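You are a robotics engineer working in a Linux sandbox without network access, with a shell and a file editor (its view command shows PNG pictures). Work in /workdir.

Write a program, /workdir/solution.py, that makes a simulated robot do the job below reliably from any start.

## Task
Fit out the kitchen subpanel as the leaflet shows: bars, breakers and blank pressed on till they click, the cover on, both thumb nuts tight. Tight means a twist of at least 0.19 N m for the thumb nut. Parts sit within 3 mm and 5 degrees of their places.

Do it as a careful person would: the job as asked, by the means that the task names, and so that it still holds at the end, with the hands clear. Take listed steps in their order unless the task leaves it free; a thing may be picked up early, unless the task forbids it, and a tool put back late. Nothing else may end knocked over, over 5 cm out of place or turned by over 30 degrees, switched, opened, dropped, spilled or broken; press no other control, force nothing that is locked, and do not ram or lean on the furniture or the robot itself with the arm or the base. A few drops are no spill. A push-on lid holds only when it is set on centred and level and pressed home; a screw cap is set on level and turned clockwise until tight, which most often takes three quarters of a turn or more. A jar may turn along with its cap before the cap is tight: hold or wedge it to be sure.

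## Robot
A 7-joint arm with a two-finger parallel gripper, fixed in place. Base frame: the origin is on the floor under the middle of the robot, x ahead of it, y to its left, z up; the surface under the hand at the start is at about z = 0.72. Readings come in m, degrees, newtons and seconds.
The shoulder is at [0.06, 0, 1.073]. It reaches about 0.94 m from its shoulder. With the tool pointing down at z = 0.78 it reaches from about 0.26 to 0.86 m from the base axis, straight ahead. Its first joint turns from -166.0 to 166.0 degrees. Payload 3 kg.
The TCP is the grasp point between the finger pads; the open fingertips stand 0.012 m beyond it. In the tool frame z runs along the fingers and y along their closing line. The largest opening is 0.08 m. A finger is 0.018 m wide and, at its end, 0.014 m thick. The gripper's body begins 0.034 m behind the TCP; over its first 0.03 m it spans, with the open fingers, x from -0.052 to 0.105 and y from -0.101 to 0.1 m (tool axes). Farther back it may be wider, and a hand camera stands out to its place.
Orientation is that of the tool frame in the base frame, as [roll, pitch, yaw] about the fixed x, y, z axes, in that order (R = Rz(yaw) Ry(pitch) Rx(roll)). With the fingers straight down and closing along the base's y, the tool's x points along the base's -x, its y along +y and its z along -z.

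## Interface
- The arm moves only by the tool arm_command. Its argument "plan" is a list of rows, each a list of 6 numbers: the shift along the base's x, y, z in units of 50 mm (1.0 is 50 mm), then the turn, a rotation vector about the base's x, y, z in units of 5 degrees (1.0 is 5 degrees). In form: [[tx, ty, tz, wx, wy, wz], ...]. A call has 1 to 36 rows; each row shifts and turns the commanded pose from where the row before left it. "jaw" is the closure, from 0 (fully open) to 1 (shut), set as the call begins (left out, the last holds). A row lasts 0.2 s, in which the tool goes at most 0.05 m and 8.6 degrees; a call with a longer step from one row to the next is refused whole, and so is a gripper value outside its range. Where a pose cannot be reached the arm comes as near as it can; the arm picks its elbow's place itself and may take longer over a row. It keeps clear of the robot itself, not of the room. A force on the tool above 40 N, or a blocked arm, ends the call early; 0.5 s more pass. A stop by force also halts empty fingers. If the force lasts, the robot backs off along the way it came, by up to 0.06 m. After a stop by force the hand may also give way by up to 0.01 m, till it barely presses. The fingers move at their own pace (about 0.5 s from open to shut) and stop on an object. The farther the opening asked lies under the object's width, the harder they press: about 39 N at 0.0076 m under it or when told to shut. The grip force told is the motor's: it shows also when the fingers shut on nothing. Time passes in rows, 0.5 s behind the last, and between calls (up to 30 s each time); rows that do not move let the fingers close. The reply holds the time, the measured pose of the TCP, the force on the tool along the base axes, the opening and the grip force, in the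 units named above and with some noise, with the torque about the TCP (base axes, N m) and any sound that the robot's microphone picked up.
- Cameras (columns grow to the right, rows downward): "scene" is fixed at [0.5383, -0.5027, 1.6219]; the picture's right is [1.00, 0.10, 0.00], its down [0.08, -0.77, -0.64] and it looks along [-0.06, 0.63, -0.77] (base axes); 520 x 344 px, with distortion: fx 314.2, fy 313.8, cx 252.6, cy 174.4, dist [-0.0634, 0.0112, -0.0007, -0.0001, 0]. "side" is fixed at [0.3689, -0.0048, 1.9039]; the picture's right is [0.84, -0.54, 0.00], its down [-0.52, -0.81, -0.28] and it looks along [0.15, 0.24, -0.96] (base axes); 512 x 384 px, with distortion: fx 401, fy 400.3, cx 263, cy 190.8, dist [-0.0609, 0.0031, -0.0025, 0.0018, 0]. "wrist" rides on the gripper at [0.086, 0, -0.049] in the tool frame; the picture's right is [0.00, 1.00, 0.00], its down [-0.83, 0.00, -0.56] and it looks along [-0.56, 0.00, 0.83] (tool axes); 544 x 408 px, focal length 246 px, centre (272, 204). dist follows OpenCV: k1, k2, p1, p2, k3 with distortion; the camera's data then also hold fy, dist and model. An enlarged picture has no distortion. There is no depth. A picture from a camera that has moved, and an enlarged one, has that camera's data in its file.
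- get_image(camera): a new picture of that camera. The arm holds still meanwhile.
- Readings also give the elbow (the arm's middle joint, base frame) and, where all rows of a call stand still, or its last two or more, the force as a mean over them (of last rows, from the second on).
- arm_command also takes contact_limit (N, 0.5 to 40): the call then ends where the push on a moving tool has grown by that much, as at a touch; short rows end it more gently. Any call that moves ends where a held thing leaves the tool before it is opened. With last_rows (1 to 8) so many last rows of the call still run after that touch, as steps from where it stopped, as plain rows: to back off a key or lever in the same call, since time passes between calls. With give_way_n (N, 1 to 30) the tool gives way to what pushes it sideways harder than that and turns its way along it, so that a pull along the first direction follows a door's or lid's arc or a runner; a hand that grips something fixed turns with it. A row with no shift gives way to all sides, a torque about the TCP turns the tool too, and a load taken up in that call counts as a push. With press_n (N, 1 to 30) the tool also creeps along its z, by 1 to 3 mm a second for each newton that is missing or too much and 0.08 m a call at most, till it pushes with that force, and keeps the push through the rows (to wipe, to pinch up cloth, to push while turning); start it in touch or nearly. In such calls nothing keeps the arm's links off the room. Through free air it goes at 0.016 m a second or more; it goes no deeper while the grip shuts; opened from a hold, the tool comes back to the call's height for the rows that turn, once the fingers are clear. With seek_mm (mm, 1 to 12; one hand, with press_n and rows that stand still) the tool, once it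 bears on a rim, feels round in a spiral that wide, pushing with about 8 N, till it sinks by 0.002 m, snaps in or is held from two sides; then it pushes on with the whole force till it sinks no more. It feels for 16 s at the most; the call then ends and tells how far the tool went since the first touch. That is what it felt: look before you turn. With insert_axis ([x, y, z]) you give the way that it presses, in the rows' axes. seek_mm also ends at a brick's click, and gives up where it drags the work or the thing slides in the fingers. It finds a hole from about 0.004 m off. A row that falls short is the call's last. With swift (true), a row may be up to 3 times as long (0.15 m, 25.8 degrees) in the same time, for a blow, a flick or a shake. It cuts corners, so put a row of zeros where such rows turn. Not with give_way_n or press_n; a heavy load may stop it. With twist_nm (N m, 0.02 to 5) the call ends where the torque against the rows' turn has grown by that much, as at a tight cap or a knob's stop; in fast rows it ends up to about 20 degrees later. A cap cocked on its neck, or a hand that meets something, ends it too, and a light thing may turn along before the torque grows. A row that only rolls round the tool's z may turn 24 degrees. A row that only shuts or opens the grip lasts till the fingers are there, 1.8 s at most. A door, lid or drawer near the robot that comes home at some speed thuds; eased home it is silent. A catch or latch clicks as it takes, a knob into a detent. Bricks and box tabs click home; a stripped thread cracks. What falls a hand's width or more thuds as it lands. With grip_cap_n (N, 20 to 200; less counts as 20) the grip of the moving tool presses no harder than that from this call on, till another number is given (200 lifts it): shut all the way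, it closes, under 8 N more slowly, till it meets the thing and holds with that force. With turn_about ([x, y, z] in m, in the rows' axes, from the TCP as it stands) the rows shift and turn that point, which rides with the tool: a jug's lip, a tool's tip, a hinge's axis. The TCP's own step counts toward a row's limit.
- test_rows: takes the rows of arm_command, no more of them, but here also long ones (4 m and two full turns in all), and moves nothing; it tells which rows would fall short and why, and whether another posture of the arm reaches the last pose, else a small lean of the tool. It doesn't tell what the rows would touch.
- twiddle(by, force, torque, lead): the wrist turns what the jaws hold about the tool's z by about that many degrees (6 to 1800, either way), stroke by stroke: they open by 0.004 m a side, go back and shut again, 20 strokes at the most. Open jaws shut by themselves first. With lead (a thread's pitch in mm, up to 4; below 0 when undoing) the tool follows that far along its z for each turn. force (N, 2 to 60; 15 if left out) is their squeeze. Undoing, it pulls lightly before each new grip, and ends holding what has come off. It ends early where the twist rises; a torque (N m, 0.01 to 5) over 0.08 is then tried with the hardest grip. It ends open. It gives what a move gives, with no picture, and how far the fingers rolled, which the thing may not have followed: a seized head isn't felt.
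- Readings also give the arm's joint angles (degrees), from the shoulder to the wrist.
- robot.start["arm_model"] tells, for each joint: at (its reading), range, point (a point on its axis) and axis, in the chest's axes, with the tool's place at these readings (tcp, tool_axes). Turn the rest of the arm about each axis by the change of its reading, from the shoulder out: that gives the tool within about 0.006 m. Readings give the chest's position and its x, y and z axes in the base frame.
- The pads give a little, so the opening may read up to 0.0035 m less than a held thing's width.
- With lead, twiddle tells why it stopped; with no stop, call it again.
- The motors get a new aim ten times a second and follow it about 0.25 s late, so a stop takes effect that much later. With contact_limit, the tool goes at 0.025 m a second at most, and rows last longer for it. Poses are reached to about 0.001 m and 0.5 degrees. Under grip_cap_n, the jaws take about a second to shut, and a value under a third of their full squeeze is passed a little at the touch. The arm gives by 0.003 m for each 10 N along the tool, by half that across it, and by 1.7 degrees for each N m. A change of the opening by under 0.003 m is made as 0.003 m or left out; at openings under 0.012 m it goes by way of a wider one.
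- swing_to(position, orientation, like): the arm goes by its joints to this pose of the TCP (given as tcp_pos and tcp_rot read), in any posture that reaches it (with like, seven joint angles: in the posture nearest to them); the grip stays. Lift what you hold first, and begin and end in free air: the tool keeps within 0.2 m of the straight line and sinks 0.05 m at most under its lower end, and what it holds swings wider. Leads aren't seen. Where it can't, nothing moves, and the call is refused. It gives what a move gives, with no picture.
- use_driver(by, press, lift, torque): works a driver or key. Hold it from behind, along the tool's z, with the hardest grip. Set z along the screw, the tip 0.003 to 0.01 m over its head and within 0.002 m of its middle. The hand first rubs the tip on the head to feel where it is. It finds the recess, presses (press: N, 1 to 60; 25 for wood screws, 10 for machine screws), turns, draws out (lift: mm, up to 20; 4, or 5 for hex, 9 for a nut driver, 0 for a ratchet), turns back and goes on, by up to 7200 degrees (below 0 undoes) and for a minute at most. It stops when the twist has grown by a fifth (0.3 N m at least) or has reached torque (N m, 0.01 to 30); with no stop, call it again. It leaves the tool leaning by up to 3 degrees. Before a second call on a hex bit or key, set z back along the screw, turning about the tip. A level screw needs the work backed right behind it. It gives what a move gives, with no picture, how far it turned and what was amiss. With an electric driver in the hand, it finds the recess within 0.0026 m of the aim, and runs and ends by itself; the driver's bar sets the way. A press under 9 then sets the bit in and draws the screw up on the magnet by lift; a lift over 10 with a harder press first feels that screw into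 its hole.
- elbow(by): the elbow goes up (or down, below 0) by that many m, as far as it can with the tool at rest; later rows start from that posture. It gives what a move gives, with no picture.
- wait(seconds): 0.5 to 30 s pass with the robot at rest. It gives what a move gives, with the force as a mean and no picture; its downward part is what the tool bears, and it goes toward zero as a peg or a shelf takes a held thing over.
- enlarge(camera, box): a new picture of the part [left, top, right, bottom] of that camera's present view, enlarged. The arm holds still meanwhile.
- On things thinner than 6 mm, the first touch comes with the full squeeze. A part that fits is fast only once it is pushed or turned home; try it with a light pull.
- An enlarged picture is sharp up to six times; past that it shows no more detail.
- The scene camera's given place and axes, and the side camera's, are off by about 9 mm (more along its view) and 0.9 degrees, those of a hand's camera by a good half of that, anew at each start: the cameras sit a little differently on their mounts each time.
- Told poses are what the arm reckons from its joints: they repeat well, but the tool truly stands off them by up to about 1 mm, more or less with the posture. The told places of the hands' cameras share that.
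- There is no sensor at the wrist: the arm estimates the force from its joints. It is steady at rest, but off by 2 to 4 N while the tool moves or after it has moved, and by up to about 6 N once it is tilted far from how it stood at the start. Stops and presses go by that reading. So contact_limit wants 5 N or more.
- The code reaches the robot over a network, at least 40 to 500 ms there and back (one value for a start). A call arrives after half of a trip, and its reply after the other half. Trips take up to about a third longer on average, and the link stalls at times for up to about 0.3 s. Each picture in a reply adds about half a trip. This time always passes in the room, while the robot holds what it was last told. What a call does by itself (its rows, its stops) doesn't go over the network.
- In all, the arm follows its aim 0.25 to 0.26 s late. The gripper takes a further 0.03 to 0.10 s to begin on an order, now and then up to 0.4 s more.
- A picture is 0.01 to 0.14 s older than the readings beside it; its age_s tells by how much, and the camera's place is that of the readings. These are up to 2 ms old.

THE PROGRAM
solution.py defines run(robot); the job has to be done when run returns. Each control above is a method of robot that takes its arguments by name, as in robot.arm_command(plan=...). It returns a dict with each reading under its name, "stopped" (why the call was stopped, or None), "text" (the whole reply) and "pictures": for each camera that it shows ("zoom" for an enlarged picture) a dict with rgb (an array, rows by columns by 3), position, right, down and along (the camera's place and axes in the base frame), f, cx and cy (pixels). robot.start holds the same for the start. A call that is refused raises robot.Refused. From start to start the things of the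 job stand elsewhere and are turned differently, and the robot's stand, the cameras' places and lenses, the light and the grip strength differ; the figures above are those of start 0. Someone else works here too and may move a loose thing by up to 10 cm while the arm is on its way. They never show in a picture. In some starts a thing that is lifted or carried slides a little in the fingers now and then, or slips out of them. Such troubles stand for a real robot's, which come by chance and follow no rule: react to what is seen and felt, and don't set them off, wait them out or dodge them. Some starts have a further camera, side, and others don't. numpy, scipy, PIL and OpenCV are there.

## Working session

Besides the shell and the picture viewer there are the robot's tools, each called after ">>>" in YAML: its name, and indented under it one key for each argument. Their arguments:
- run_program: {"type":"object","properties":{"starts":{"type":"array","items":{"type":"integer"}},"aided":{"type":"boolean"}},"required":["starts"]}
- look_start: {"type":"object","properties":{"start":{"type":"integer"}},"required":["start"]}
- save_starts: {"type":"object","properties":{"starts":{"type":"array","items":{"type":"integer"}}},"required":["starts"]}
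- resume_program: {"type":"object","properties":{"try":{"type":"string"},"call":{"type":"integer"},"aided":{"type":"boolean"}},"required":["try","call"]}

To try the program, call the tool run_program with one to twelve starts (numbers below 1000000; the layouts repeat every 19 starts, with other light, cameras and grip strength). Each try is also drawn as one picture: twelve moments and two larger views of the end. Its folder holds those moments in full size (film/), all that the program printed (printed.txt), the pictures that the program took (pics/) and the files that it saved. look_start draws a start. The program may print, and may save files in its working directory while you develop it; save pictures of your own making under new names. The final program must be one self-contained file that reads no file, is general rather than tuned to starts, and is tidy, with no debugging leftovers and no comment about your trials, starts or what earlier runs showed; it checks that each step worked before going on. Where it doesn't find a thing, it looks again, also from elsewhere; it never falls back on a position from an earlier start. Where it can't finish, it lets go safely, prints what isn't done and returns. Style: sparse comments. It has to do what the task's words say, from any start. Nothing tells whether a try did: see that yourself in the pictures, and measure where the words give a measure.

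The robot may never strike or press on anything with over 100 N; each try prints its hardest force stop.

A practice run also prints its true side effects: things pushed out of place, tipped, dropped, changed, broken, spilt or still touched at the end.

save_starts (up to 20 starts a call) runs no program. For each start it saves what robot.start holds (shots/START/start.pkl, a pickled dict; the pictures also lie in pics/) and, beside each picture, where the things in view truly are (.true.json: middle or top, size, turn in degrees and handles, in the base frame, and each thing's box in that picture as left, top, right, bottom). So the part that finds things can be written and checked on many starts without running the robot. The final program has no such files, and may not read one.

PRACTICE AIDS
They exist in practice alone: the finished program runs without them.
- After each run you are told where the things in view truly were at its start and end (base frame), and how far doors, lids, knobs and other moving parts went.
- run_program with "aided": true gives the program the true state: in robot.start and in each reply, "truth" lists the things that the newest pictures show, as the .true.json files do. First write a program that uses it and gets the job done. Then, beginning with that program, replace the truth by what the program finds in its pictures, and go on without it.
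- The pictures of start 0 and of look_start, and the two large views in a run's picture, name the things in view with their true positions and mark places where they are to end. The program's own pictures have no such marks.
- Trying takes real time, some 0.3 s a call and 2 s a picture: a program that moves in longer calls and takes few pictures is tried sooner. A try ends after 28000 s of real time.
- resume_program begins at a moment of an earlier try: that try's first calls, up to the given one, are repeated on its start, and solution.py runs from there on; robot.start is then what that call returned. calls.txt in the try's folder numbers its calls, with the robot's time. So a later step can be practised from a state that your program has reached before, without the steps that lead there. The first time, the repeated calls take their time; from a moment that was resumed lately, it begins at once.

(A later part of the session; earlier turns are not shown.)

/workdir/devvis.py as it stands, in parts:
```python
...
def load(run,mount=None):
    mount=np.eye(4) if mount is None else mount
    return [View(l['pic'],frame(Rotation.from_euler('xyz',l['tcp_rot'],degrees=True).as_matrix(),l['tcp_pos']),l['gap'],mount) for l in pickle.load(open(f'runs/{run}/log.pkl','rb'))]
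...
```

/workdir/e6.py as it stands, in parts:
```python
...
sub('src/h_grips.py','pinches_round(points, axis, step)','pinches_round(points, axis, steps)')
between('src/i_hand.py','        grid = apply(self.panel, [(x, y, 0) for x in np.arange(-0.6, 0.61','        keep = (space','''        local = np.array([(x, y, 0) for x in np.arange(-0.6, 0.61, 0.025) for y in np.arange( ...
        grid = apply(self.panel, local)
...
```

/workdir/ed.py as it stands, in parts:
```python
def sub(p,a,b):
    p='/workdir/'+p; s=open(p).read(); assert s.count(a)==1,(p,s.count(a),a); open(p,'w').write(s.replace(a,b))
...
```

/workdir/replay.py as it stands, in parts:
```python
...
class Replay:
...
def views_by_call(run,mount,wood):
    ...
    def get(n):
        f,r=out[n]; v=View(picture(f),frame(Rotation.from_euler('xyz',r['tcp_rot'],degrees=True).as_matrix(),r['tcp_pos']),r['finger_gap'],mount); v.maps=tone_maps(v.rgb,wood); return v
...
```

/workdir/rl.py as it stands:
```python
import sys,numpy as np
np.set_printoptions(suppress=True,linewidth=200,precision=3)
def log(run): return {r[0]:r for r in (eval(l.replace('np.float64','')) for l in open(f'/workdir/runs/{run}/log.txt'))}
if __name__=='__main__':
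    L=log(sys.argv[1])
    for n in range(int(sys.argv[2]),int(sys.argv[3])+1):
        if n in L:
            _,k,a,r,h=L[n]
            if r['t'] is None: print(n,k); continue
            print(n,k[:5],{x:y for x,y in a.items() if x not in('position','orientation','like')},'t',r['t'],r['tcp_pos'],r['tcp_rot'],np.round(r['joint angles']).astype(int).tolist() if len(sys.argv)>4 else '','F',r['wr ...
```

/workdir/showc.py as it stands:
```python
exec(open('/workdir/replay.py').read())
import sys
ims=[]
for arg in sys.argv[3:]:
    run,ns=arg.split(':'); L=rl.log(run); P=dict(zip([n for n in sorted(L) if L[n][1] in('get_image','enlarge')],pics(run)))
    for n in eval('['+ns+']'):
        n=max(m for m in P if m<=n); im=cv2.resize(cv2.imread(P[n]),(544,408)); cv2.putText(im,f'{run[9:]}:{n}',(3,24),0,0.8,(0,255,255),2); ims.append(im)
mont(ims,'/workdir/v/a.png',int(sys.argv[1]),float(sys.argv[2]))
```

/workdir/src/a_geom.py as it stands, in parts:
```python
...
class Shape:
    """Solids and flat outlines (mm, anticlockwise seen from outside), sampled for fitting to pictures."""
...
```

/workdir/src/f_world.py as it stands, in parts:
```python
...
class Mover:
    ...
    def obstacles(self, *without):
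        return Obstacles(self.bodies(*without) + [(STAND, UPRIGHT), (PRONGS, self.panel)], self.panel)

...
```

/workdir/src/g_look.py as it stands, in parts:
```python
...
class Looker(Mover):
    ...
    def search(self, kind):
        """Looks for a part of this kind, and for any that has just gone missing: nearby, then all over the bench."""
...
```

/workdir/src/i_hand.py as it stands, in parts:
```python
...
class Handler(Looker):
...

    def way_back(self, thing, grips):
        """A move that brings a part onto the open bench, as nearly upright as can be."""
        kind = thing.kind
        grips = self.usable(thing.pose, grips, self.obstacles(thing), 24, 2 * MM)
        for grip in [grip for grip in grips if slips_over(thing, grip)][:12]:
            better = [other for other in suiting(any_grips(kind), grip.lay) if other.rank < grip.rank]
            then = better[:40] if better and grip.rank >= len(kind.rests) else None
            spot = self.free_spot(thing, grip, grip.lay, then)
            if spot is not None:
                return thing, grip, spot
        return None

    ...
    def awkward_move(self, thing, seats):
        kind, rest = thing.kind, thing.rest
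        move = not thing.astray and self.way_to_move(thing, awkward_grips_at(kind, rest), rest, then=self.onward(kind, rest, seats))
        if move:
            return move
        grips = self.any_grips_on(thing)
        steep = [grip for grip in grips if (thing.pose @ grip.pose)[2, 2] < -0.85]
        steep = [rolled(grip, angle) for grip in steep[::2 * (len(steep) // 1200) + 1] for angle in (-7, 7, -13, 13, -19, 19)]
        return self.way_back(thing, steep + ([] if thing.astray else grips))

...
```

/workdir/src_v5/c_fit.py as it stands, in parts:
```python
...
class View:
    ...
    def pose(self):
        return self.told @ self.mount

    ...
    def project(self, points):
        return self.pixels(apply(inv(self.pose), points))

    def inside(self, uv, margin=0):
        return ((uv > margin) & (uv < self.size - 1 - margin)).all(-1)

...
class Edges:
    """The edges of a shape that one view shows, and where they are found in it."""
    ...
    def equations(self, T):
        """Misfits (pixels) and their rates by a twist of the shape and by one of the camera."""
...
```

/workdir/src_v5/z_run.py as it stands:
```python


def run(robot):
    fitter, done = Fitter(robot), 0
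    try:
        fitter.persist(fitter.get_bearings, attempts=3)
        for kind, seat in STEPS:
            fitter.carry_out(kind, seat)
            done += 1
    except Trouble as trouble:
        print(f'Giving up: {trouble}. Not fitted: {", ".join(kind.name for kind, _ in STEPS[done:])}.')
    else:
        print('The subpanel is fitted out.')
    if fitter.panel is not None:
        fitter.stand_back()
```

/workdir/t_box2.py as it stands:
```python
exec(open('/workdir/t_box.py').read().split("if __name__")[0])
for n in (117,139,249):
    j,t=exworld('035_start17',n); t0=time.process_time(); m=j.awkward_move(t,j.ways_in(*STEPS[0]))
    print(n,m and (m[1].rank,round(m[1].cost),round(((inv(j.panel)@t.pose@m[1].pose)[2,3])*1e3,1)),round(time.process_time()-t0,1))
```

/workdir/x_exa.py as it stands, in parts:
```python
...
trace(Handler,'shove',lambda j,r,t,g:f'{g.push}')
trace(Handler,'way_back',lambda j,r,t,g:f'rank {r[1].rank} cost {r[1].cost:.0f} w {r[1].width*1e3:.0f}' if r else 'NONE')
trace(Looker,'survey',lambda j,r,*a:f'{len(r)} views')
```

```bash
cd /workdir && python3 - <<'E'
from ed import *
sub('src/i_hand.py',"    def way_back(self, thing, grips):","    def way_back(self, thing, grips, margin=2 * MM):")
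sub('src/i_hand.py',"self.obstacles(thing), 24, 2 * MM)","self.obstacles(thing), 24, margin)")
sub('src/i_hand.py',"return self.way_back(thing, steep + ([] if thing.astray else grips))","return self.way_back(thing, steep + grips, 1.2 * MM)")
E
python3 t_box2.py; cat > x_cfg.py <<'E'

SEED,CHANCE,REPEAT=2,0.4,{'breaker':1}
STEPS[:]=STEPS[:9]
E
./build.sh src/z_run.py x_lib.py x_trace.py x_all.py x_exa.py x_slip.py x_cfg.py
```

```text
117 None 7.4
139 (np.int64(2), 154, np.float64(35.9)) 2.8
249 (np.int64(2), 156, np.float64(38.0)) 3.3
2551 solution.py
```

>>> run_program:
  starts: [0,4,7,10,13,16]

```text
start 0: the program ran to its end; ended at 1044 s after 614 calls; force stops 0; side effects: none; picture: runs/037_start0/film.png
truly, at the start (base frame, m): subpanel cover middle [0.798, 0.002, 0.737], turned -57.0 degrees; neutral bar middle [0.277, 0.646, 0.728], turned -178.0 degrees; ground bar middle [0.174, 0.471, 0.728], turned -140.0 degrees; double breaker middle [0.545, 0.647, 0.745], turned -55.0 degrees; red breaker middle [0.62, 0.386, 0.754], turned 37.0 degrees; blue breaker middle [0.455, 0.519, 0.732], turned 157.0 degrees; yellow breaker middle [0.375, 0.183, 0.732], turned -106.0 degrees; yellow breaker middle [0.573, 0.489, 0.732], turned 165.0 degrees; red breaker middle [0.133, 0.593, 0.732], turned 142.0 degrees; blue breaker middle [0.256, 0.349, 0.732], turned -147.0 degrees; thumb nut middle [0.188, 0.385, 0.728], turned 110.0 degrees; thumb nut middle [0.53, 0.075, 0.728], turned -146.0 degrees; filler blank middle [0.368, 0.381, 0.732], turned 126.0 degrees
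truly, at the end (base frame, m): subpanel cover middle [0.798, 0.002, 0.737], turned -57.0 degrees; neutral bar middle [0.595, 0.312, 0.746], turned 135.0 degrees; ground bar middle [0.494, 0.211, 0.746], turned 135.0 degrees; double breaker middle [0.481, 0.325, 0.776], turned -45.0 degrees; red breaker middle [0.508, 0.298, 0.776], turned -45.0 degrees; blue breaker middle [0.526, 0.28, 0.776], turned -45.0 degrees; yellow breaker middle [0.563, 0.243, 0.776], turned -45.0 degrees; yellow breaker middle [0.581, 0.225, 0.776], turned -45.0 degrees; red breaker middle [0.599, 0.207, 0.776], turned -45.0 degrees; blue breaker middle [0.617, 0.189, 0.776], turned -45.0 degrees; thumb nut middle [0.188, 0.385, 0.728], turned 110.0 degrees; thumb nut middle [0.53, 0.075, 0.728], turned -146.0 degrees; filler blank middle [0.368, 0.381, 0.732], turned 126.0 degrees
Trouble: the neutral bar is not where it was.
Trouble: the blue breaker slipped out.
Trouble: the blue breaker slipped out.
Trouble: the yellow breaker slipped out.
Trouble: the red breaker slipped out.
Trouble: the arm did not arrive (stopped in row 2: the held thing left the tool; the commanded pose is now the measured one).
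solution.py:2455: RuntimeWarning: invalid value encountered in arccos
  trace(Handler,'take',lambda j,r,t,g:f'tilt {np.degrees(np.arccos(-j.arm.tool[2,2])):.0f} w {g.width*1e3:.1f} gap {j.arm.gap*1e3:.1f} grip {j.arm.reply["grip_force"]} F {j.arm.force[2]}')
The subpanel is fitted out.

start 4: the program ran to its end; ended at 132 s after 58 calls; force stops 0; side effects: none; picture: runs/037_start4/film.png
truly, at the start (base frame, m): subpanel cover middle [0.661, -0.213, 0.737], turned 8.0 degrees; neutral bar middle [0.656, 0.597, 0.728], turned 25.0 degrees; ground bar middle [0.766, 0.443, 0.728], turned 0.0 degrees; double breaker middle [0.731, 0.363, 0.754], turned -94.0 degrees; red breaker middle [0.638, 0.336, 0.732], turned 116.0 degrees; blue breaker middle [0.619, 0.455, 0.732], turned -104.0 degrees; yellow breaker middle [0.451, 0.479, 0.732], turned -9.0 degrees; yellow breaker middle [0.522, 0.412, 0.732], turned -128.0 degrees; red breaker middle [0.417, 0.331, 0.732], turned -158.0 degrees; blue breaker middle [0.788, 0.221, 0.732], turned 33.0 degrees; thumb nut middle [0.453, 0.235, 0.728], turned 147.0 degrees; thumb nut middle [0.457, -0.029, 0.728], turned 167.0 degrees; filler blank middle [0.476, 0.606, 0.732], turned -103.0 degrees
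truly, at the end (base frame, m): subpanel cover middle [0.661, -0.213, 0.737], turned 8.0 degrees; neutral bar middle [0.656, 0.597, 0.728], turned 25.0 degrees; ground bar middle [0.766, 0.443, 0.728], turned 0.0 degrees; double breaker middle [0.731, 0.363, 0.754], turned -94.0 degrees; red breaker middle [0.638, 0.336, 0.732], turned 116.0 degrees; blue breaker middle [0.619, 0.455, 0.732], turned -104.0 degrees; yellow breaker middle [0.451, 0.479, 0.732], turned -9.0 degrees; yellow breaker middle [0.522, 0.412, 0.732], turned -128.0 degrees; red breaker middle [0.417, 0.331, 0.732], turned -158.0 degrees; blue breaker middle [0.788, 0.221, 0.732], turned 33.0 degrees; thumb nut middle [0.453, 0.235, 0.728], turned 147.0 degrees; thumb nut middle [0.457, -0.029, 0.728], turned 167.0 degrees; filler blank middle [0.476, 0.606, 0.732], turned -103.0 degrees
Trouble: <lambda>() takes 4 positional arguments but 5 were given.
Trouble: <lambda>() takes 4 positional arguments but 5 were given.
Trouble: <lambda>() takes 4 positional arguments but 5 were given.
Trouble: <lambda>() takes 4 positional arguments but 5 were given.
Trouble: <lambda>() takes 4 positional arguments but 5 were given.
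Trouble: <lambda>() takes 4 positional arguments but 5 were given.
Trouble: <lambda>() takes 4 positional arguments but 5 were given.
Trouble: <lambda>() takes 4 positional arguments but 5 were given.
Giving up: <lambda>() takes 4 positional arguments but 5 were given. Not fitted: ground bar, neutral bar, double breaker, red breaker, blue breaker, yellow breaker, yellow breaker, red breaker, blue breaker.

start 7: the program ran to its end; ended at 303 s after 172 calls; force stops 0; side effects: none; picture: runs/037_start7/film.png
truly, at the start (base frame, m): subpanel cover middle [0.814, -0.093, 0.737], turned 35.0 degrees; neutral bar middle [0.198, 0.527, 0.728], turned -47.0 degrees; ground bar middle [0.161, 0.487, 0.728], turned -56.0 degrees; double breaker middle [0.352, 0.654, 0.745], turned 44.0 degrees; red breaker middle [0.117, 0.405, 0.732], turned -166.0 degrees; blue breaker middle [0.31, 0.532, 0.732], turned 133.0 degrees; yellow breaker middle [0.342, 0.368, 0.732], turned 70.0 degrees; yellow breaker middle [0.418, 0.479, 0.732], turned -58.0 degrees; red breaker middle [0.254, 0.277, 0.732], turned -78.0 degrees; blue breaker middle [0.457, 0.404, 0.732], turned 161.0 degrees; thumb nut middle [0.655, 0.038, 0.728], turned 120.0 degrees; thumb nut middle [0.418, 0.322, 0.728], turned 139.0 degrees; filler blank middle [0.483, 0.618, 0.732], turned 22.0 degrees
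truly, at the end (base frame, m): subpanel cover middle [0.814, -0.093, 0.737], turned 35.0 degrees; neutral bar middle [0.521, 0.184, 0.749], turned -50.0 degrees; ground bar middle [0.494, 0.14, 0.746], turned -45.0 degrees; double breaker middle [0.352, 0.654, 0.745], turned 44.0 degrees; red breaker middle [0.117, 0.405, 0.732], turned -166.0 degrees; blue breaker middle [0.31, 0.532, 0.732], turned 133.0 degrees; yellow breaker middle [0.342, 0.368, 0.732], turned 70.0 degrees; yellow breaker middle [0.418, 0.479, 0.732], turned -58.0 degrees; red breaker middle [0.254, 0.277, 0.732], turned -78.0 degrees; blue breaker middle [0.457, 0.404, 0.732], turned 161.0 degrees; thumb nut middle [0.655, 0.038, 0.728], turned 120.0 degrees; thumb nut middle [0.418, 0.322, 0.728], turned 139.0 degrees; filler blank middle [0.483, 0.618, 0.732], turned 22.0 degrees
Trouble: the neutral bar met something over its place.
Trouble: the neutral bar slipped out.
Trouble: <lambda>() takes 4 positional arguments but 5 were given.
Trouble: <lambda>() takes 4 positional arguments but 5 were given.
Trouble: <lambda>() takes 4 positional arguments but 5 were given.
Trouble: <lambda>() takes 4 positional arguments but 5 were given.
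Trouble: <lambda>() takes 4 positional arguments but 5 were given.
Trouble: <lambda>() takes 4 positional arguments but 5 were given.
Giving up: <lambda>() takes 4 positional arguments but 5 were given. Not fitted: neutral bar, double breaker, red breaker, blue breaker, yellow breaker, yellow breaker, red breaker, blue breaker.

start 10: the program ran to its end; ended at 800 s after 474 calls; force stops 0; side effects: none; picture: runs/037_start10/film.png
truly, at the start (base frame, m): subpanel cover middle [0.678, 0.116, 0.737], turned -141.0 degrees; neutral bar middle [-0.062, 0.589, 0.728], turned -166.0 degrees; ground bar middle [0.05, 0.539, 0.73], turned 34.0 degrees; double breaker middle [0.506, 0.515, 0.745], turned 78.0 degrees; red breaker middle [0.291, 0.501, 0.754], turned -61.0 degrees; blue breaker middle [0.199, 0.506, 0.732], turned 160.0 degrees; yellow breaker middle [0.332, 0.675, 0.732], turned 38.0 degrees; yellow breaker middle [0.087, 0.718, 0.732], turned -80.0 degrees; red breaker middle [0.114, 0.445, 0.754], turned -41.0 degrees; blue breaker middle [0.17, 0.403, 0.732], turned 161.0 degrees; thumb nut middle [0.255, 0.231, 0.728], turned 11.0 degrees; thumb nut middle [0.363, 0.175, 0.728], turned 123.0 degrees; filler blank middle [0.216, 0.626, 0.732], turned 93.0 degrees
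truly, at the end (base frame, m): subpanel cover middle [0.678, 0.116, 0.737], turned -141.0 degrees; neutral bar middle [0.454, 0.383, 0.746], turned 135.0 degrees; ground bar middle [0.352, 0.281, 0.746], turned 135.0 degrees; double breaker middle [0.339, 0.396, 0.776], turned -45.0 degrees; red breaker middle [0.367, 0.369, 0.776], turned -45.0 degrees; blue breaker middle [-0.007, 0.59, 0.732], turned 145.0 degrees; yellow breaker middle [0.332, 0.675, 0.732], turned 38.0 degrees; yellow breaker middle [0.087, 0.718, 0.732], turned -80.0 degrees; red breaker middle [0.114, 0.445, 0.754], turned -41.0 degrees; blue breaker middle [0.419, 0.382, 0.775], turned -45.0 degrees; thumb nut middle [0.255, 0.231, 0.728], turned 11.0 degrees; thumb nut middle [0.363, 0.175, 0.728], turned 123.0 degrees; filler blank middle [0.216, 0.626, 0.732], turned 93.0 degrees
Trouble: the neutral bar met something over its place.
Trouble: the red breaker met something over its place.
Trouble: the blue breaker slipped out.
Trouble: the blue breaker slipped out.
Trouble: the blue breaker is not where it was.
Trouble: the blue breaker is not where it was.
Trouble: the blue breaker is not where it was.
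Trouble: the blue breaker is not where it was.
Trouble: the blue breaker is not where it was.
Trouble: the blue breaker is not where it was.
Giving up: the blue breaker is not where it was. Not fitted: blue breaker, yellow breaker, yellow breaker, red breaker, blue breaker.

start 13: the program ran to its end; ended at 995 s after 556 calls; force stops 0; side effects: none; picture: runs/037_start13/film.png
truly, at the start (base frame, m): subpanel cover middle [0.773, 0.028, 0.737], turned -155.0 degrees; neutral bar middle [0.3, 0.696, 0.728], turned 46.0 degrees; ground bar middle [0.231, 0.517, 0.728], turned 78.0 degrees; double breaker middle [0.405, 0.576, 0.745], turned 145.0 degrees; red breaker middle [0.474, 0.485, 0.732], turned -75.0 degrees; blue breaker middle [0.216, 0.317, 0.732], turned 145.0 degrees; yellow breaker middle [0.566, 0.374, 0.754], turned -122.0 degrees; yellow breaker middle [0.287, 0.223, 0.732], turned 64.0 degrees; red breaker middle [0.116, 0.438, 0.732], turned -142.0 degrees; blue breaker middle [0.154, 0.581, 0.732], turned 167.0 degrees; thumb nut middle [0.346, 0.156, 0.728], turned 140.0 degrees; thumb nut middle [0.291, 0.363, 0.728], turned 78.0 degrees; filler blank middle [0.097, 0.659, 0.732], turned -116.0 degrees
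truly, at the end (base frame, m): subpanel cover middle [0.773, 0.028, 0.737], turned -155.0 degrees; neutral bar middle [0.525, 0.312, 0.746], turned -45.0 degrees; ground bar middle [0.423, 0.211, 0.746], turned -45.0 degrees; double breaker middle [0.41, 0.325, 0.776], turned -45.0 degrees; red breaker middle [0.437, 0.298, 0.776], turned -45.0 degrees; blue breaker middle [0.456, 0.28, 0.776], turned -45.0 degrees; yellow breaker middle [0.492, 0.243, 0.776], turned -45.0 degrees; yellow breaker middle [0.287, 0.223, 0.732], turned 64.0 degrees; red breaker middle [0.502, 0.135, 0.751], turned -135.0 degrees; blue breaker middle [0.154, 0.581, 0.732], turned 167.0 degrees; thumb nut middle [0.346, 0.156, 0.728], turned 140.0 degrees; thumb nut middle [0.291, 0.363, 0.728], turned 78.0 degrees; filler blank middle [0.097, 0.659, 0.732], turned -116.0 degrees
Trouble: the double breaker slipped out.
Trouble: the red breaker slipped out.
Trouble: the blue breaker slipped out.
Trouble: the yellow breaker slipped out.
Trouble: <lambda>() takes 4 positional arguments but 5 were given.
Trouble: <lambda>() takes 4 positional arguments but 5 were given.
Trouble: <lambda>() takes 4 positional arguments but 5 were given.
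Trouble: <lambda>() takes 4 positional arguments but 5 were given.
Trouble: <lambda>() takes 4 positional arguments but 5 were given.
Trouble: <lambda>() takes 4 positional arguments but 5 were given.
Trouble: <lambda>() takes 4 positional arguments but 5 were given.
Trouble: <lambda>() takes 4 positional arguments but 5 were given.
Giving up: <lambda>() takes 4 positional arguments but 5 were given. Not fitted: yellow breaker, red breaker, blue breaker.

start 16: the program ran to its end; ended at 1127 s after 662 calls; force stops 0; side effects: none; picture: runs/037_start16/film.png
truly, at the start (base frame, m): subpanel cover middle [0.586, 0.213, 0.737], turned 40.0 degrees; neutral bar middle [0.21, 0.692, 0.728], turned 114.0 degrees; ground bar middle [0.136, 0.823, 0.728], turned 50.0 degrees; double breaker middle [0.307, 0.784, 0.745], turned 61.0 degrees; red breaker middle [0.365, 0.643, 0.732], turned 141.0 degrees; blue breaker middle [-0.025, 0.465, 0.732], turned -126.0 degrees; yellow breaker middle [0.1, 0.389, 0.732], turned -8.0 degrees; yellow breaker middle [0.116, 0.637, 0.732], turned 30.0 degrees; red breaker middle [-0.082, 0.634, 0.732], turned 178.0 degrees; blue breaker middle [0.056, 0.534, 0.732], turned -85.0 degrees; thumb nut middle [0.333, 0.173, 0.728], turned -70.0 degrees; thumb nut middle [0.207, 0.318, 0.728], turned -35.0 degrees; filler blank middle [0.022, 0.728, 0.732], turned -78.0 degrees
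truly, at the end (base frame, m): subpanel cover middle [0.586, 0.213, 0.737], turned 40.0 degrees; neutral bar middle [0.383, 0.454, 0.746], turned 135.0 degrees; ground bar middle [0.281, 0.352, 0.746], turned 135.0 degrees; double breaker middle [0.268, 0.467, 0.776], turned -45.0 degrees; red breaker middle [0.296, 0.44, 0.776], turned -45.0 degrees; blue breaker middle [0.405, 0.33, 0.776], turned -45.0 degrees; yellow breaker middle [0.369, 0.367, 0.776], turned -45.0 degrees; yellow breaker middle [0.351, 0.385, 0.776], turned -45.0 degrees; red breaker middle [0.387, 0.348, 0.776], turned -45.0 degrees; blue breaker middle [0.314, 0.421, 0.776], turned -45.0 degrees; thumb nut middle [0.333, 0.173, 0.728], turned -70.0 degrees; thumb nut middle [0.207, 0.318, 0.728], turned -35.0 degrees; filler blank middle [0.022, 0.728, 0.732], turned -78.0 degrees
Trouble: the arm did not arrive (the held thing left the tool; the commanded pose is now the measured one).
Trouble: the double breaker slipped out.
Trouble: the blue breaker slipped out.
The subpanel is fitted out.
```

```bash
cd /workdir && sed -i "s/trace(Handler,'way_back',lambda j,r,t,g:/trace(Handler,'way_back',lambda j,r,t,*g:/" x_exa.py && sed -i "s/np.arccos(-j.arm.tool\[2,2\])/np.arccos(np.clip(-j.arm.tool[2,2],-1,1))/g" x_trace.py; f(){ grep -v "^  route\|^stock\|^ *File\|^    \|Traceback\|^$\|TypeError" runs/037_start$1/trace.txt | cut -c1-150; }; f 4 | head -8; echo; f 7 | sed -n '12,32p'; echo; f 10 | sed -n '10,200p' | grep -v "sight\|press\|checkp"
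```

```text
  survey 10 views n52
checkpoint 0 52
ground bar
  inspect True gro [-343.  145.] rest1 n56
cpu 56 MB 218

  sight hand 0.92 [-0.   0.3  0.5 -0.  -0.6 -0. ] panel 0.84 [ 0.2  0.3 -0. ] n100
  lower_to touch 2.2 n102
  press 12 z 759.2 F 9.64 snaps 1 pops 0 n103
checkpoint 1 106
neutral bar
  inspect True neu [-482.   -9.] rest1 n112
  roll done n122
  inspect True neu [-481.    4.] rest0 n128
  take tilt 0 w 11.6 gap 11.2 grip 33.2 F -0.1 n135
  sight hand 0.71 [-6.8  0.3  0.3  1.   0.5  0.3] panel 0.86 [ 0.  -0.1  0. ] n140
  lower_to: TROUBLE the neutral bar met something over its place n141
  !! the neutral bar met something over its place n141
  set_down: TROUBLE the neutral bar slipped out n148
  forget neu [-550.   45.] rest0 n148
  examine True neu [-11. -21.] rest0 z 28 up [-0.   -0.99 -0.15] astray True cpu 7 n171
  way_back NONE n171
  way_back NONE n171
  way_back NONE n171
  way_back NONE n171
  way_back NONE n171
  way_back NONE n171

  lower_to touch 2.3 n92
neutral bar
  inspect True neu [-511. -146.] rest1 n103
  roll done n113
  inspect True neu [-497. -154.] rest0 n117
  take tilt 0 w 11.6 gap 11.2 grip 34.4 F -2.3 n124
  lower_to: TROUBLE the neutral bar met something over its place n130
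  !! the neutral bar met something over its place n130
  set_down tilt 1 ag 0.80 inhand [ 1.1 -0.2  0.6  0.3 -1.3  0.2] n138
  inspect True neu [-501. -106.] rest0 n145
  take tilt 0 w 11.6 gap 11.2 grip 34.1 F -1.5 n152
  lower_to touch 2.4 n161
double breaker
  inspect True dou [-56. 202.] rest2 n169
  take tilt 20 w 44.0 gap 44.2 grip 34.2 F -3.9 n176
  set_down tilt 20 ag 0.78 inhand [ 0.1 -0.2  0.9 -0.  -0.1  0.3] n185
  inspect True dou [-426.  -80.] rest1 n188
  take tilt 44 w 44.0 gap 43.8 grip 33.9 F -2.8 n195
  set_down tilt 46 ag 0.85 inhand [-0.2 -0.1  1.4 -0.1  0.2 -0.5] n204
  inspect True dou [-524. -105.] rest0 n208
  take tilt 0 w 44.0 gap 43.8 grip 34.2 F -3.0 n215
  lower_to touch 1.0 n222
red breaker
  inspect True red [-199.   40.] rest0 n230
  take tilt 0 w 44.0 gap 43.5 grip 33.7 F -1.5 n237
  lower_to: TROUBLE the red breaker met something over its place n242
  !! the red breaker met something over its place n242
  set_down tilt 1 ag 0.81 inhand [ 0.3 -0.   8.1  0.2 -0.9 -0.5] n252
  inspect True red [-525. -105.] rest0 n256
  take tilt 0 w 44.0 gap 43.5 grip 33.6 F -2.8 n263
  lower_to touch 0.8 n271
blue breaker
  inspect True blu [-267.  -21.] rest2 n280
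  take tilt 0 w 60.0 gap 60.2 grip 34.5 F -2.5 n287
  set_down tilt 0 ag 0.95 inhand [ 0.3 -0.3  1.3  0.5 -0.2  0.1] n296
  inspect True blu [-474. -105.] rest2 n299
  take: TROUBLE the blue breaker slipped out n306
  !! the blue breaker slipped out n306
  forget blu [-474. -105.] rest2 n306
  examine True blu [-473. -107.] rest2 z 12 up [1. 0. 0.] astray False cpu 10 n315
  inspect True blu [-473. -107.] rest2 n315
  inspect True blu [-215. -115.] rest2 n318
  take tilt 16 w 75.6 gap 75.8 grip 33.8 F -1.8 n326
  set_down tilt 14 ag 0.89 inhand [-1.3 -0.   2.4  0.   2.1  0. ] n335
  inspect True blu [-400.   -5.] rest2 n338
  take tilt 13 w 44.0 gap 44.2 grip 34.1 F -1.3 n345
  set_down tilt 77 ag 1.00 inhand [0.7 0.1 0.3 0.1 0.2 0.2] n354
  inspect True blu [-300.   -5.] rest0 n357
  take tilt 0 w 44.0 gap 43.5 grip 33.6 F -2.0 n364
INJECT blue breaker off [ 13. -57.  20.] n366
  !! the blue breaker slipped out n369
  forget blu [-10. -56.] rest0 n369
  survey 10 views n394
  examine True blu [-24.  46.] rest1 z 54 up [-0.01 -0.12 -0.99] astray True cpu 16 n400
  way_back rank 3 cost 195 w 25 n400
  take: TROUBLE the blue breaker is not where it was n405
  !! the blue breaker is not where it was n405
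  examine True blu [-24.  46.] rest1 z 53 up [-0.01  0.1  -1.  ] astray True cpu 15 n413
  inspect True blu [-24.  46.] rest1 n413
  way_back rank 3 cost 197 w 25 n413
  take: TROUBLE the blue breaker is not where it was n418
  !! the blue breaker is not where it was n418
  examine True blu [-24.  46.] rest2 z 53 up [ 0.   -0.11 -0.99] astray True cpu 15 n426
  inspect True blu [-24.  46.] rest2 n426
  way_back rank 3 cost 197 w 25 n426
  take: TROUBLE the blue breaker is not where it was n431
  !! the blue breaker is not where it was n431
  examine True blu [-24.  46.] rest1 z 53 up [-0.01  0.1  -1.  ] astray True cpu 16 n439
  inspect True blu [-24.  46.] rest1 n439
  way_back rank 3 cost 195 w 25 n439
  take: TROUBLE the blue breaker is not where it was n444
  !! the blue breaker is not where it was n444
  examine True blu [-24.  46.] rest1 z 53 up [-0.   0.1 -1. ] astray True cpu 17 n452
  inspect True blu [-24.  46.] rest1 n452
  way_back rank 3 cost 197 w 25 n452
  take: TROUBLE the blue breaker is not where it was n458
  !! the blue breaker is not where it was n458
  examine True blu [-24.  46.] rest2 z 53 up [ 0.   0.1 -1. ] astray True cpu 16 n466
  inspect True blu [-24.  46.] rest2 n466
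  way_back rank 3 cost 196 w 25 n466
  take: TROUBLE the blue breaker is not where it was n472
  !! the blue breaker is not where it was n472
cpu 175 MB 222
```

```bash
cd /workdir && python3 rl.py 037_start7 135 149 | cut -c1-250; echo; python3 rl.py 037_start10 126 131 | cut -c1-250;  python3 rl.py 037_start10 238 245 | cut -c1-250; python3 showc.py 3 1 037_start7:140 037_start10:129,241,251,400,405 2>&1 | tail -1
```

```text
135 arm_c {'plan': 4} t 217.7 [0.2075, 0.5348, 0.7999] [179.9, 0.0, -45.1]  F [-0.8, -1.5, -0.1] Mz 0.08 gap 0.0112  
136 arm_c {'plan': 2} t 218.7 [0.2084, 0.5346, 0.8494] [179.8, 0.0, -45.1]  F [-0.5, 0.2, 0.2] Mz 0.23 gap 0.0112  
137 swing {} t 220.2 [0.4184, 0.3928, 0.8558] [179.9, 0.0, -45.4]  F [-0.8, 0.0, 0.7] Mz 0.15 gap 0.0112  
138 swing {} t 222.4 [0.5352, 0.1834, 0.861] [179.9, 0.0, -45.4]  F [-0.1, -0.2, 2.8] Mz 0.14 gap 0.0112  
139 arm_c {'plan': 1} t 223.9 [0.5348, 0.1813, 0.8354] [179.9, 0.0, -45.4]  F [0.9, -0.8, 1.7] Mz 0.08 gap 0.0112  
140 enlarge
141 arm_c {'plan': 6, 'contact_limit': 8} t 228.8 [0.5544, 0.1908, 0.7762] [179.0, 0.6, -44.8]  F [1.0, -1.1, 1.3] Mz 0.12 gap 0.0111 stopped in row 5: the force on the tool changed by as much as was aske 
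142 arm_c {'plan': 6} t 230.7 [0.5548, 0.1911, 0.8908] [179.0, 0.5, -44.8]  F [-0.9, -1.5, 0.5] Mz -0.03 gap 0.0 stopped in row 6: the held thing left the tool; the commanded pose is  ['heard: thud']
143 swing {} t 233.1 [0.4336, 0.4414, 0.8538] [179.9, 0.3, -82.3]  F [-0.6, -0.2, 1.3] Mz 0.0 gap 0.0  
144 swing {} t 235.3 [0.1854, 0.6063, 0.809] [179.3, 0.4, -119.5]  F [1.2, -0.2, 1.1] Mz 0.02 gap 0.0  
145 arm_c {'plan': 1} t 236.1 [0.1858, 0.6066, 0.7843] [179.2, 0.4, -119.5]  F [-0.3, -0.4, 1.4] Mz 0.12 gap 0.0  
146 arm_c {'plan': 1} t 237.0 [0.1859, 0.607, 0.7743] [179.2, 0.4, -119.4]  F [-0.6, 0.2, 1.5] Mz 0.04 gap 0.0  
147 arm_c {'plan': 1, 'contact_limit': 7} t 238.6 [0.1858, 0.6065, 0.7482] [179.2, 0.4, -119.4]  F [0.1, 1.0, 0.2] Mz 0.13 gap 0.0  
148 arm_c {'plan': 4, 'contact_limit': 6} t 240.0 [0.1858, 0.6063, 0.7435] [179.2, 0.4, -119.4]  F [0.7, 0.8, -0.3] Mz 0.19 gap 0.0  
149 arm_c {'plan': 5} t 241.5 [0.1855, 0.6065, 0.8396] [179.2, 0.4, -119.4]  F [-1.1, -1.4, 1.9] Mz -0.03 gap 0.0  

126 swing {} t 212.1 [0.2158, 0.5036, 0.8574] [179.8, -0.1, -15.1]  F [-0.1, 0.6, 0.0] Mz -0.01 gap 0.0112  
127 swing {} t 214.5 [0.3941, 0.323, 0.8611] [-179.9, -0.3, -44.7]  F [-0.4, 0.5, 0.4] Mz 0.04 gap 0.0112  
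128 arm_c {'plan': 1} t 216.1 [0.394, 0.3227, 0.8364] [-179.9, -0.2, -44.7]  F [-0.3, 1.6, 0.1] Mz 0.07 gap 0.0112  
129 enlarge
130 arm_c {'plan': 6, 'contact_limit': 8} t 220.7 [0.4078, 0.3384, 0.7779] [179.5, -1.3, -44.6]  F [-0.7, 0.3, 0.8] Mz 0.12 gap 0.0112 stopped in row 5: the force on the tool changed by as much as was aske 
131 arm_c {'plan': 6} t 222.5 [0.4073, 0.3379, 0.8908] [179.4, -1.2, -44.6]  F [0.3, 0.3, -1.1] Mz -0.02 gap 0.0112  
238 arm_c {'plan': 2} t 377.4 [0.2904, 0.4999, 0.8839] [179.9, -0.3, -62.0]  F [-0.4, 0.0, -1.7] Mz -0.11 gap 0.0435  
239 swing {} t 378.9 [0.3684, 0.3662, 0.9028] [-179.9, 0.0, -45.2]  F [-0.4, 0.2, -1.2] Mz 0.16 gap 0.0435  
240 arm_c {'plan': 1} t 379.7 [0.3685, 0.3665, 0.8777] [-179.9, 0.0, -45.2]  F [0.2, 0.0, -0.8] Mz 0.16 gap 0.0435  
241 enlarge
242 arm_c {'plan': 3, 'contact_limit': 8} t 383.5 [0.3683, 0.3676, 0.817] [179.8, -0.5, -45.7]  F [0.7, -1.4, 0.8] Mz 0.08 gap 0.0432 stopped in row 3: the force on the tool changed by as much as was aske 
243 arm_c {'plan': 4} t 384.9 [0.3679, 0.3666, 0.8906] [179.8, -0.5, -45.7]  F [0.6, 0.8, -1.7] Mz -0.07 gap 0.0432  
244 arm_c {'plan': 1} t 385.8 [0.3678, 0.3667, 0.9157] [179.8, -0.5, -45.7]  F [0.5, 0.0, -1.6] Mz 0.06 gap 0.0432  
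245 swing {} t 387.9 [0.2104, 0.5449, 0.8792] [179.7, -0.3, -33.3]  F [0.8, 0.8, -0.5] Mz 0.09 gap 0.0432  
```

View /workdir/v/a.png

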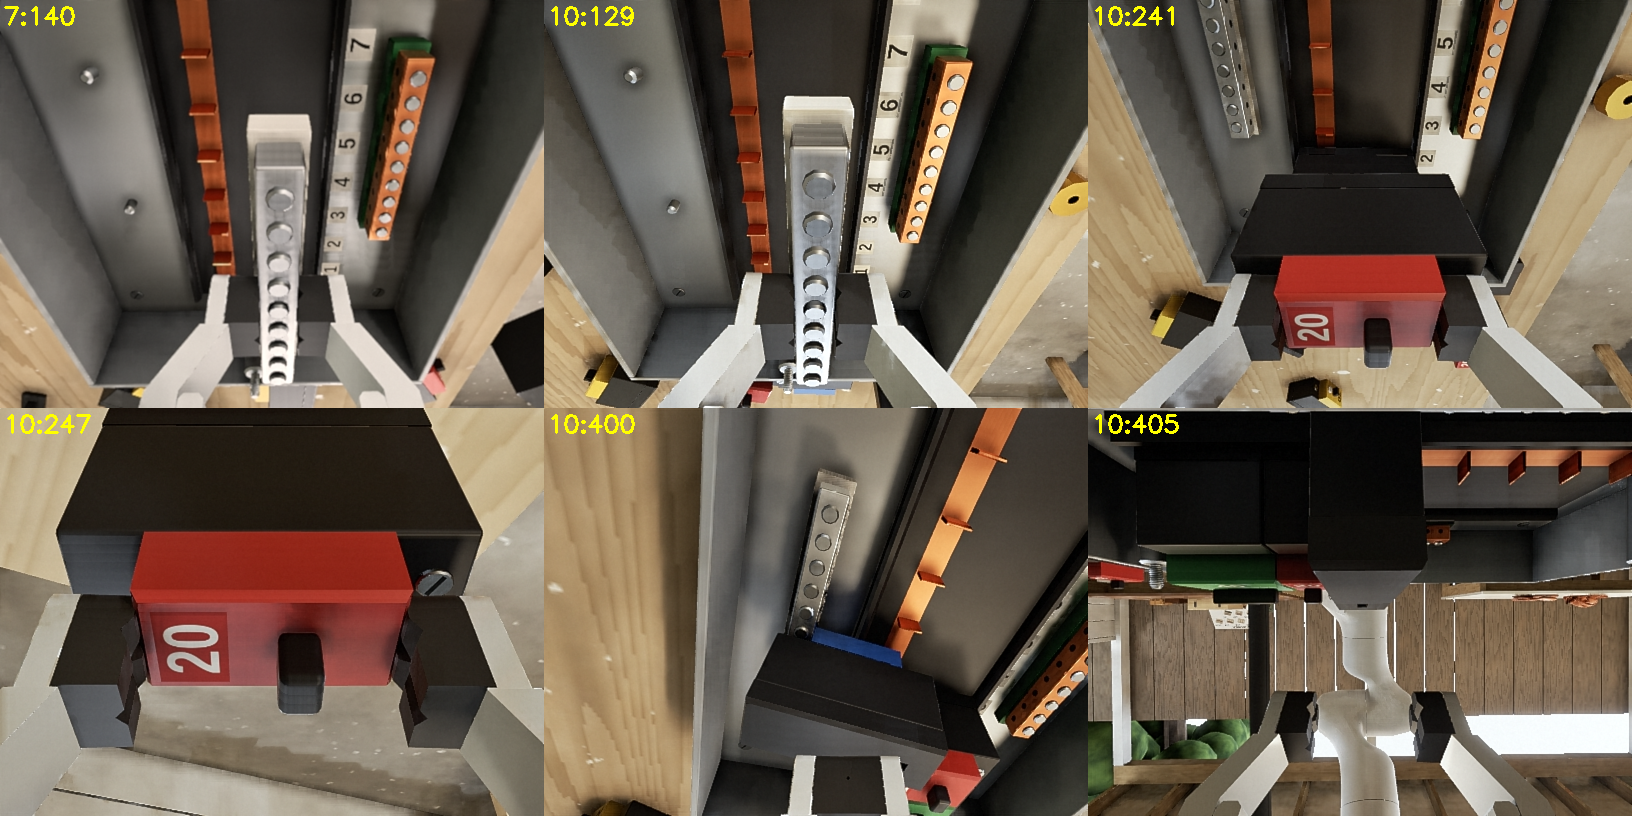

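```bash
cd /workdir && cat > t_stab.py <<'E'
exec(open('/workdir/replay.py').read())
for run in ('037_start10','037_start0','037_start16'):
    L=pickle.load(open(f'runs/{run}/ck_0.pkl','rb')); get,ns=views_by_call(run,L['mount'],L['wood']); P=L['panel']
    V=[get(n) for n in ns if n<=L['n']]; V=[v for v in V if np.linalg.norm(v.pose[:3,3]-P[:3,3])<.3 and v.inside(v.project(P[None,:3,3]),80)[0]]
    o=[]
    for h in range(26,38):
        S=Shape([box((x-.6,x+.6),(13.5,26.5),(h-4,h)) for x in SLOTS],step=1)
        keep=S.points[:,2]>(h-.01)*MM; sc=[]
        for v in V:
            e=Edges(v,S,P,[(PANEL.bulk,P)]); e.index=e.index[keep[e.index]]
            if len(e.index)>8: e.search(P,.6*MM); sc.append((e.weight*(abs(e.equations(P)[0])<.7)).mean())
        o.append(f'{h}:{np.mean(sc):.2f}')
    print(run,len(V),*o)
E
python3 t_stab.py; grep -v "^  route\|^stock\|^ *File\|^    \|Traceback\|^$\|TypeError\|sight\|press\|checkp" runs/037_start13/trace.txt | tail -22 | cut -c1-150; ls runs/037_start13/ex_*pkl
```

```text
037_start10 7 26:0.41 27:0.47 28:0.46 29:0.42 30:0.41 31:0.38 32:0.34 33:0.28 34:0.21 35:0.16 36:0.15 37:0.13
037_start0 8 26:0.40 27:0.47 28:0.45 29:0.36 30:0.34 31:0.31 32:0.30 33:0.27 34:0.23 35:0.19 36:0.17 37:0.13
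037_start16 7 26:0.43 27:0.45 28:0.52 29:0.49 30:0.43 31:0.38 32:0.32 33:0.24 34:0.19 35:0.15 36:0.13 37:0.11
  way_back rank 0 cost 19 w 44 n505
  take tilt 20 w 44.0 gap 43.5 grip 33.4 F -1.0 n514
  set_down tilt 0 ag 0.87 inhand [-0.7 -0.3  1.2  0.1  0.1 -0.2] n523
  examine True yel [-375.  170.] rest0 z 34 up [0. 0. 1.] astray False cpu 12 n529
  inspect True yel [-375.  170.] rest0 n529
  way_back NONE n529
  inspect True yel [-375.  170.] rest0 n532
  way_back NONE n532
  take tilt 0 w 44.0 gap 43.7 grip 34.0 F -2.2 n539
  lower_to touch 1.2 n547
yellow breaker
  way_back NONE n552
  inspect True yel [-106. -159.] rest2 n555
  way_back NONE n555
  way_back NONE n555
  way_back NONE n555
  way_back NONE n555
  way_back NONE n555
  way_back NONE n555
  way_back NONE n555
  way_back NONE n555
cpu 272 MB 237
runs/037_start13/ex_181.pkl
runs/037_start13/ex_208.pkl
runs/037_start13/ex_235.pkl
runs/037_start13/ex_308.pkl
runs/037_start13/ex_414.pkl
runs/037_start13/ex_437.pkl
runs/037_start13/ex_505.pkl
runs/037_start13/ex_529.pkl
```

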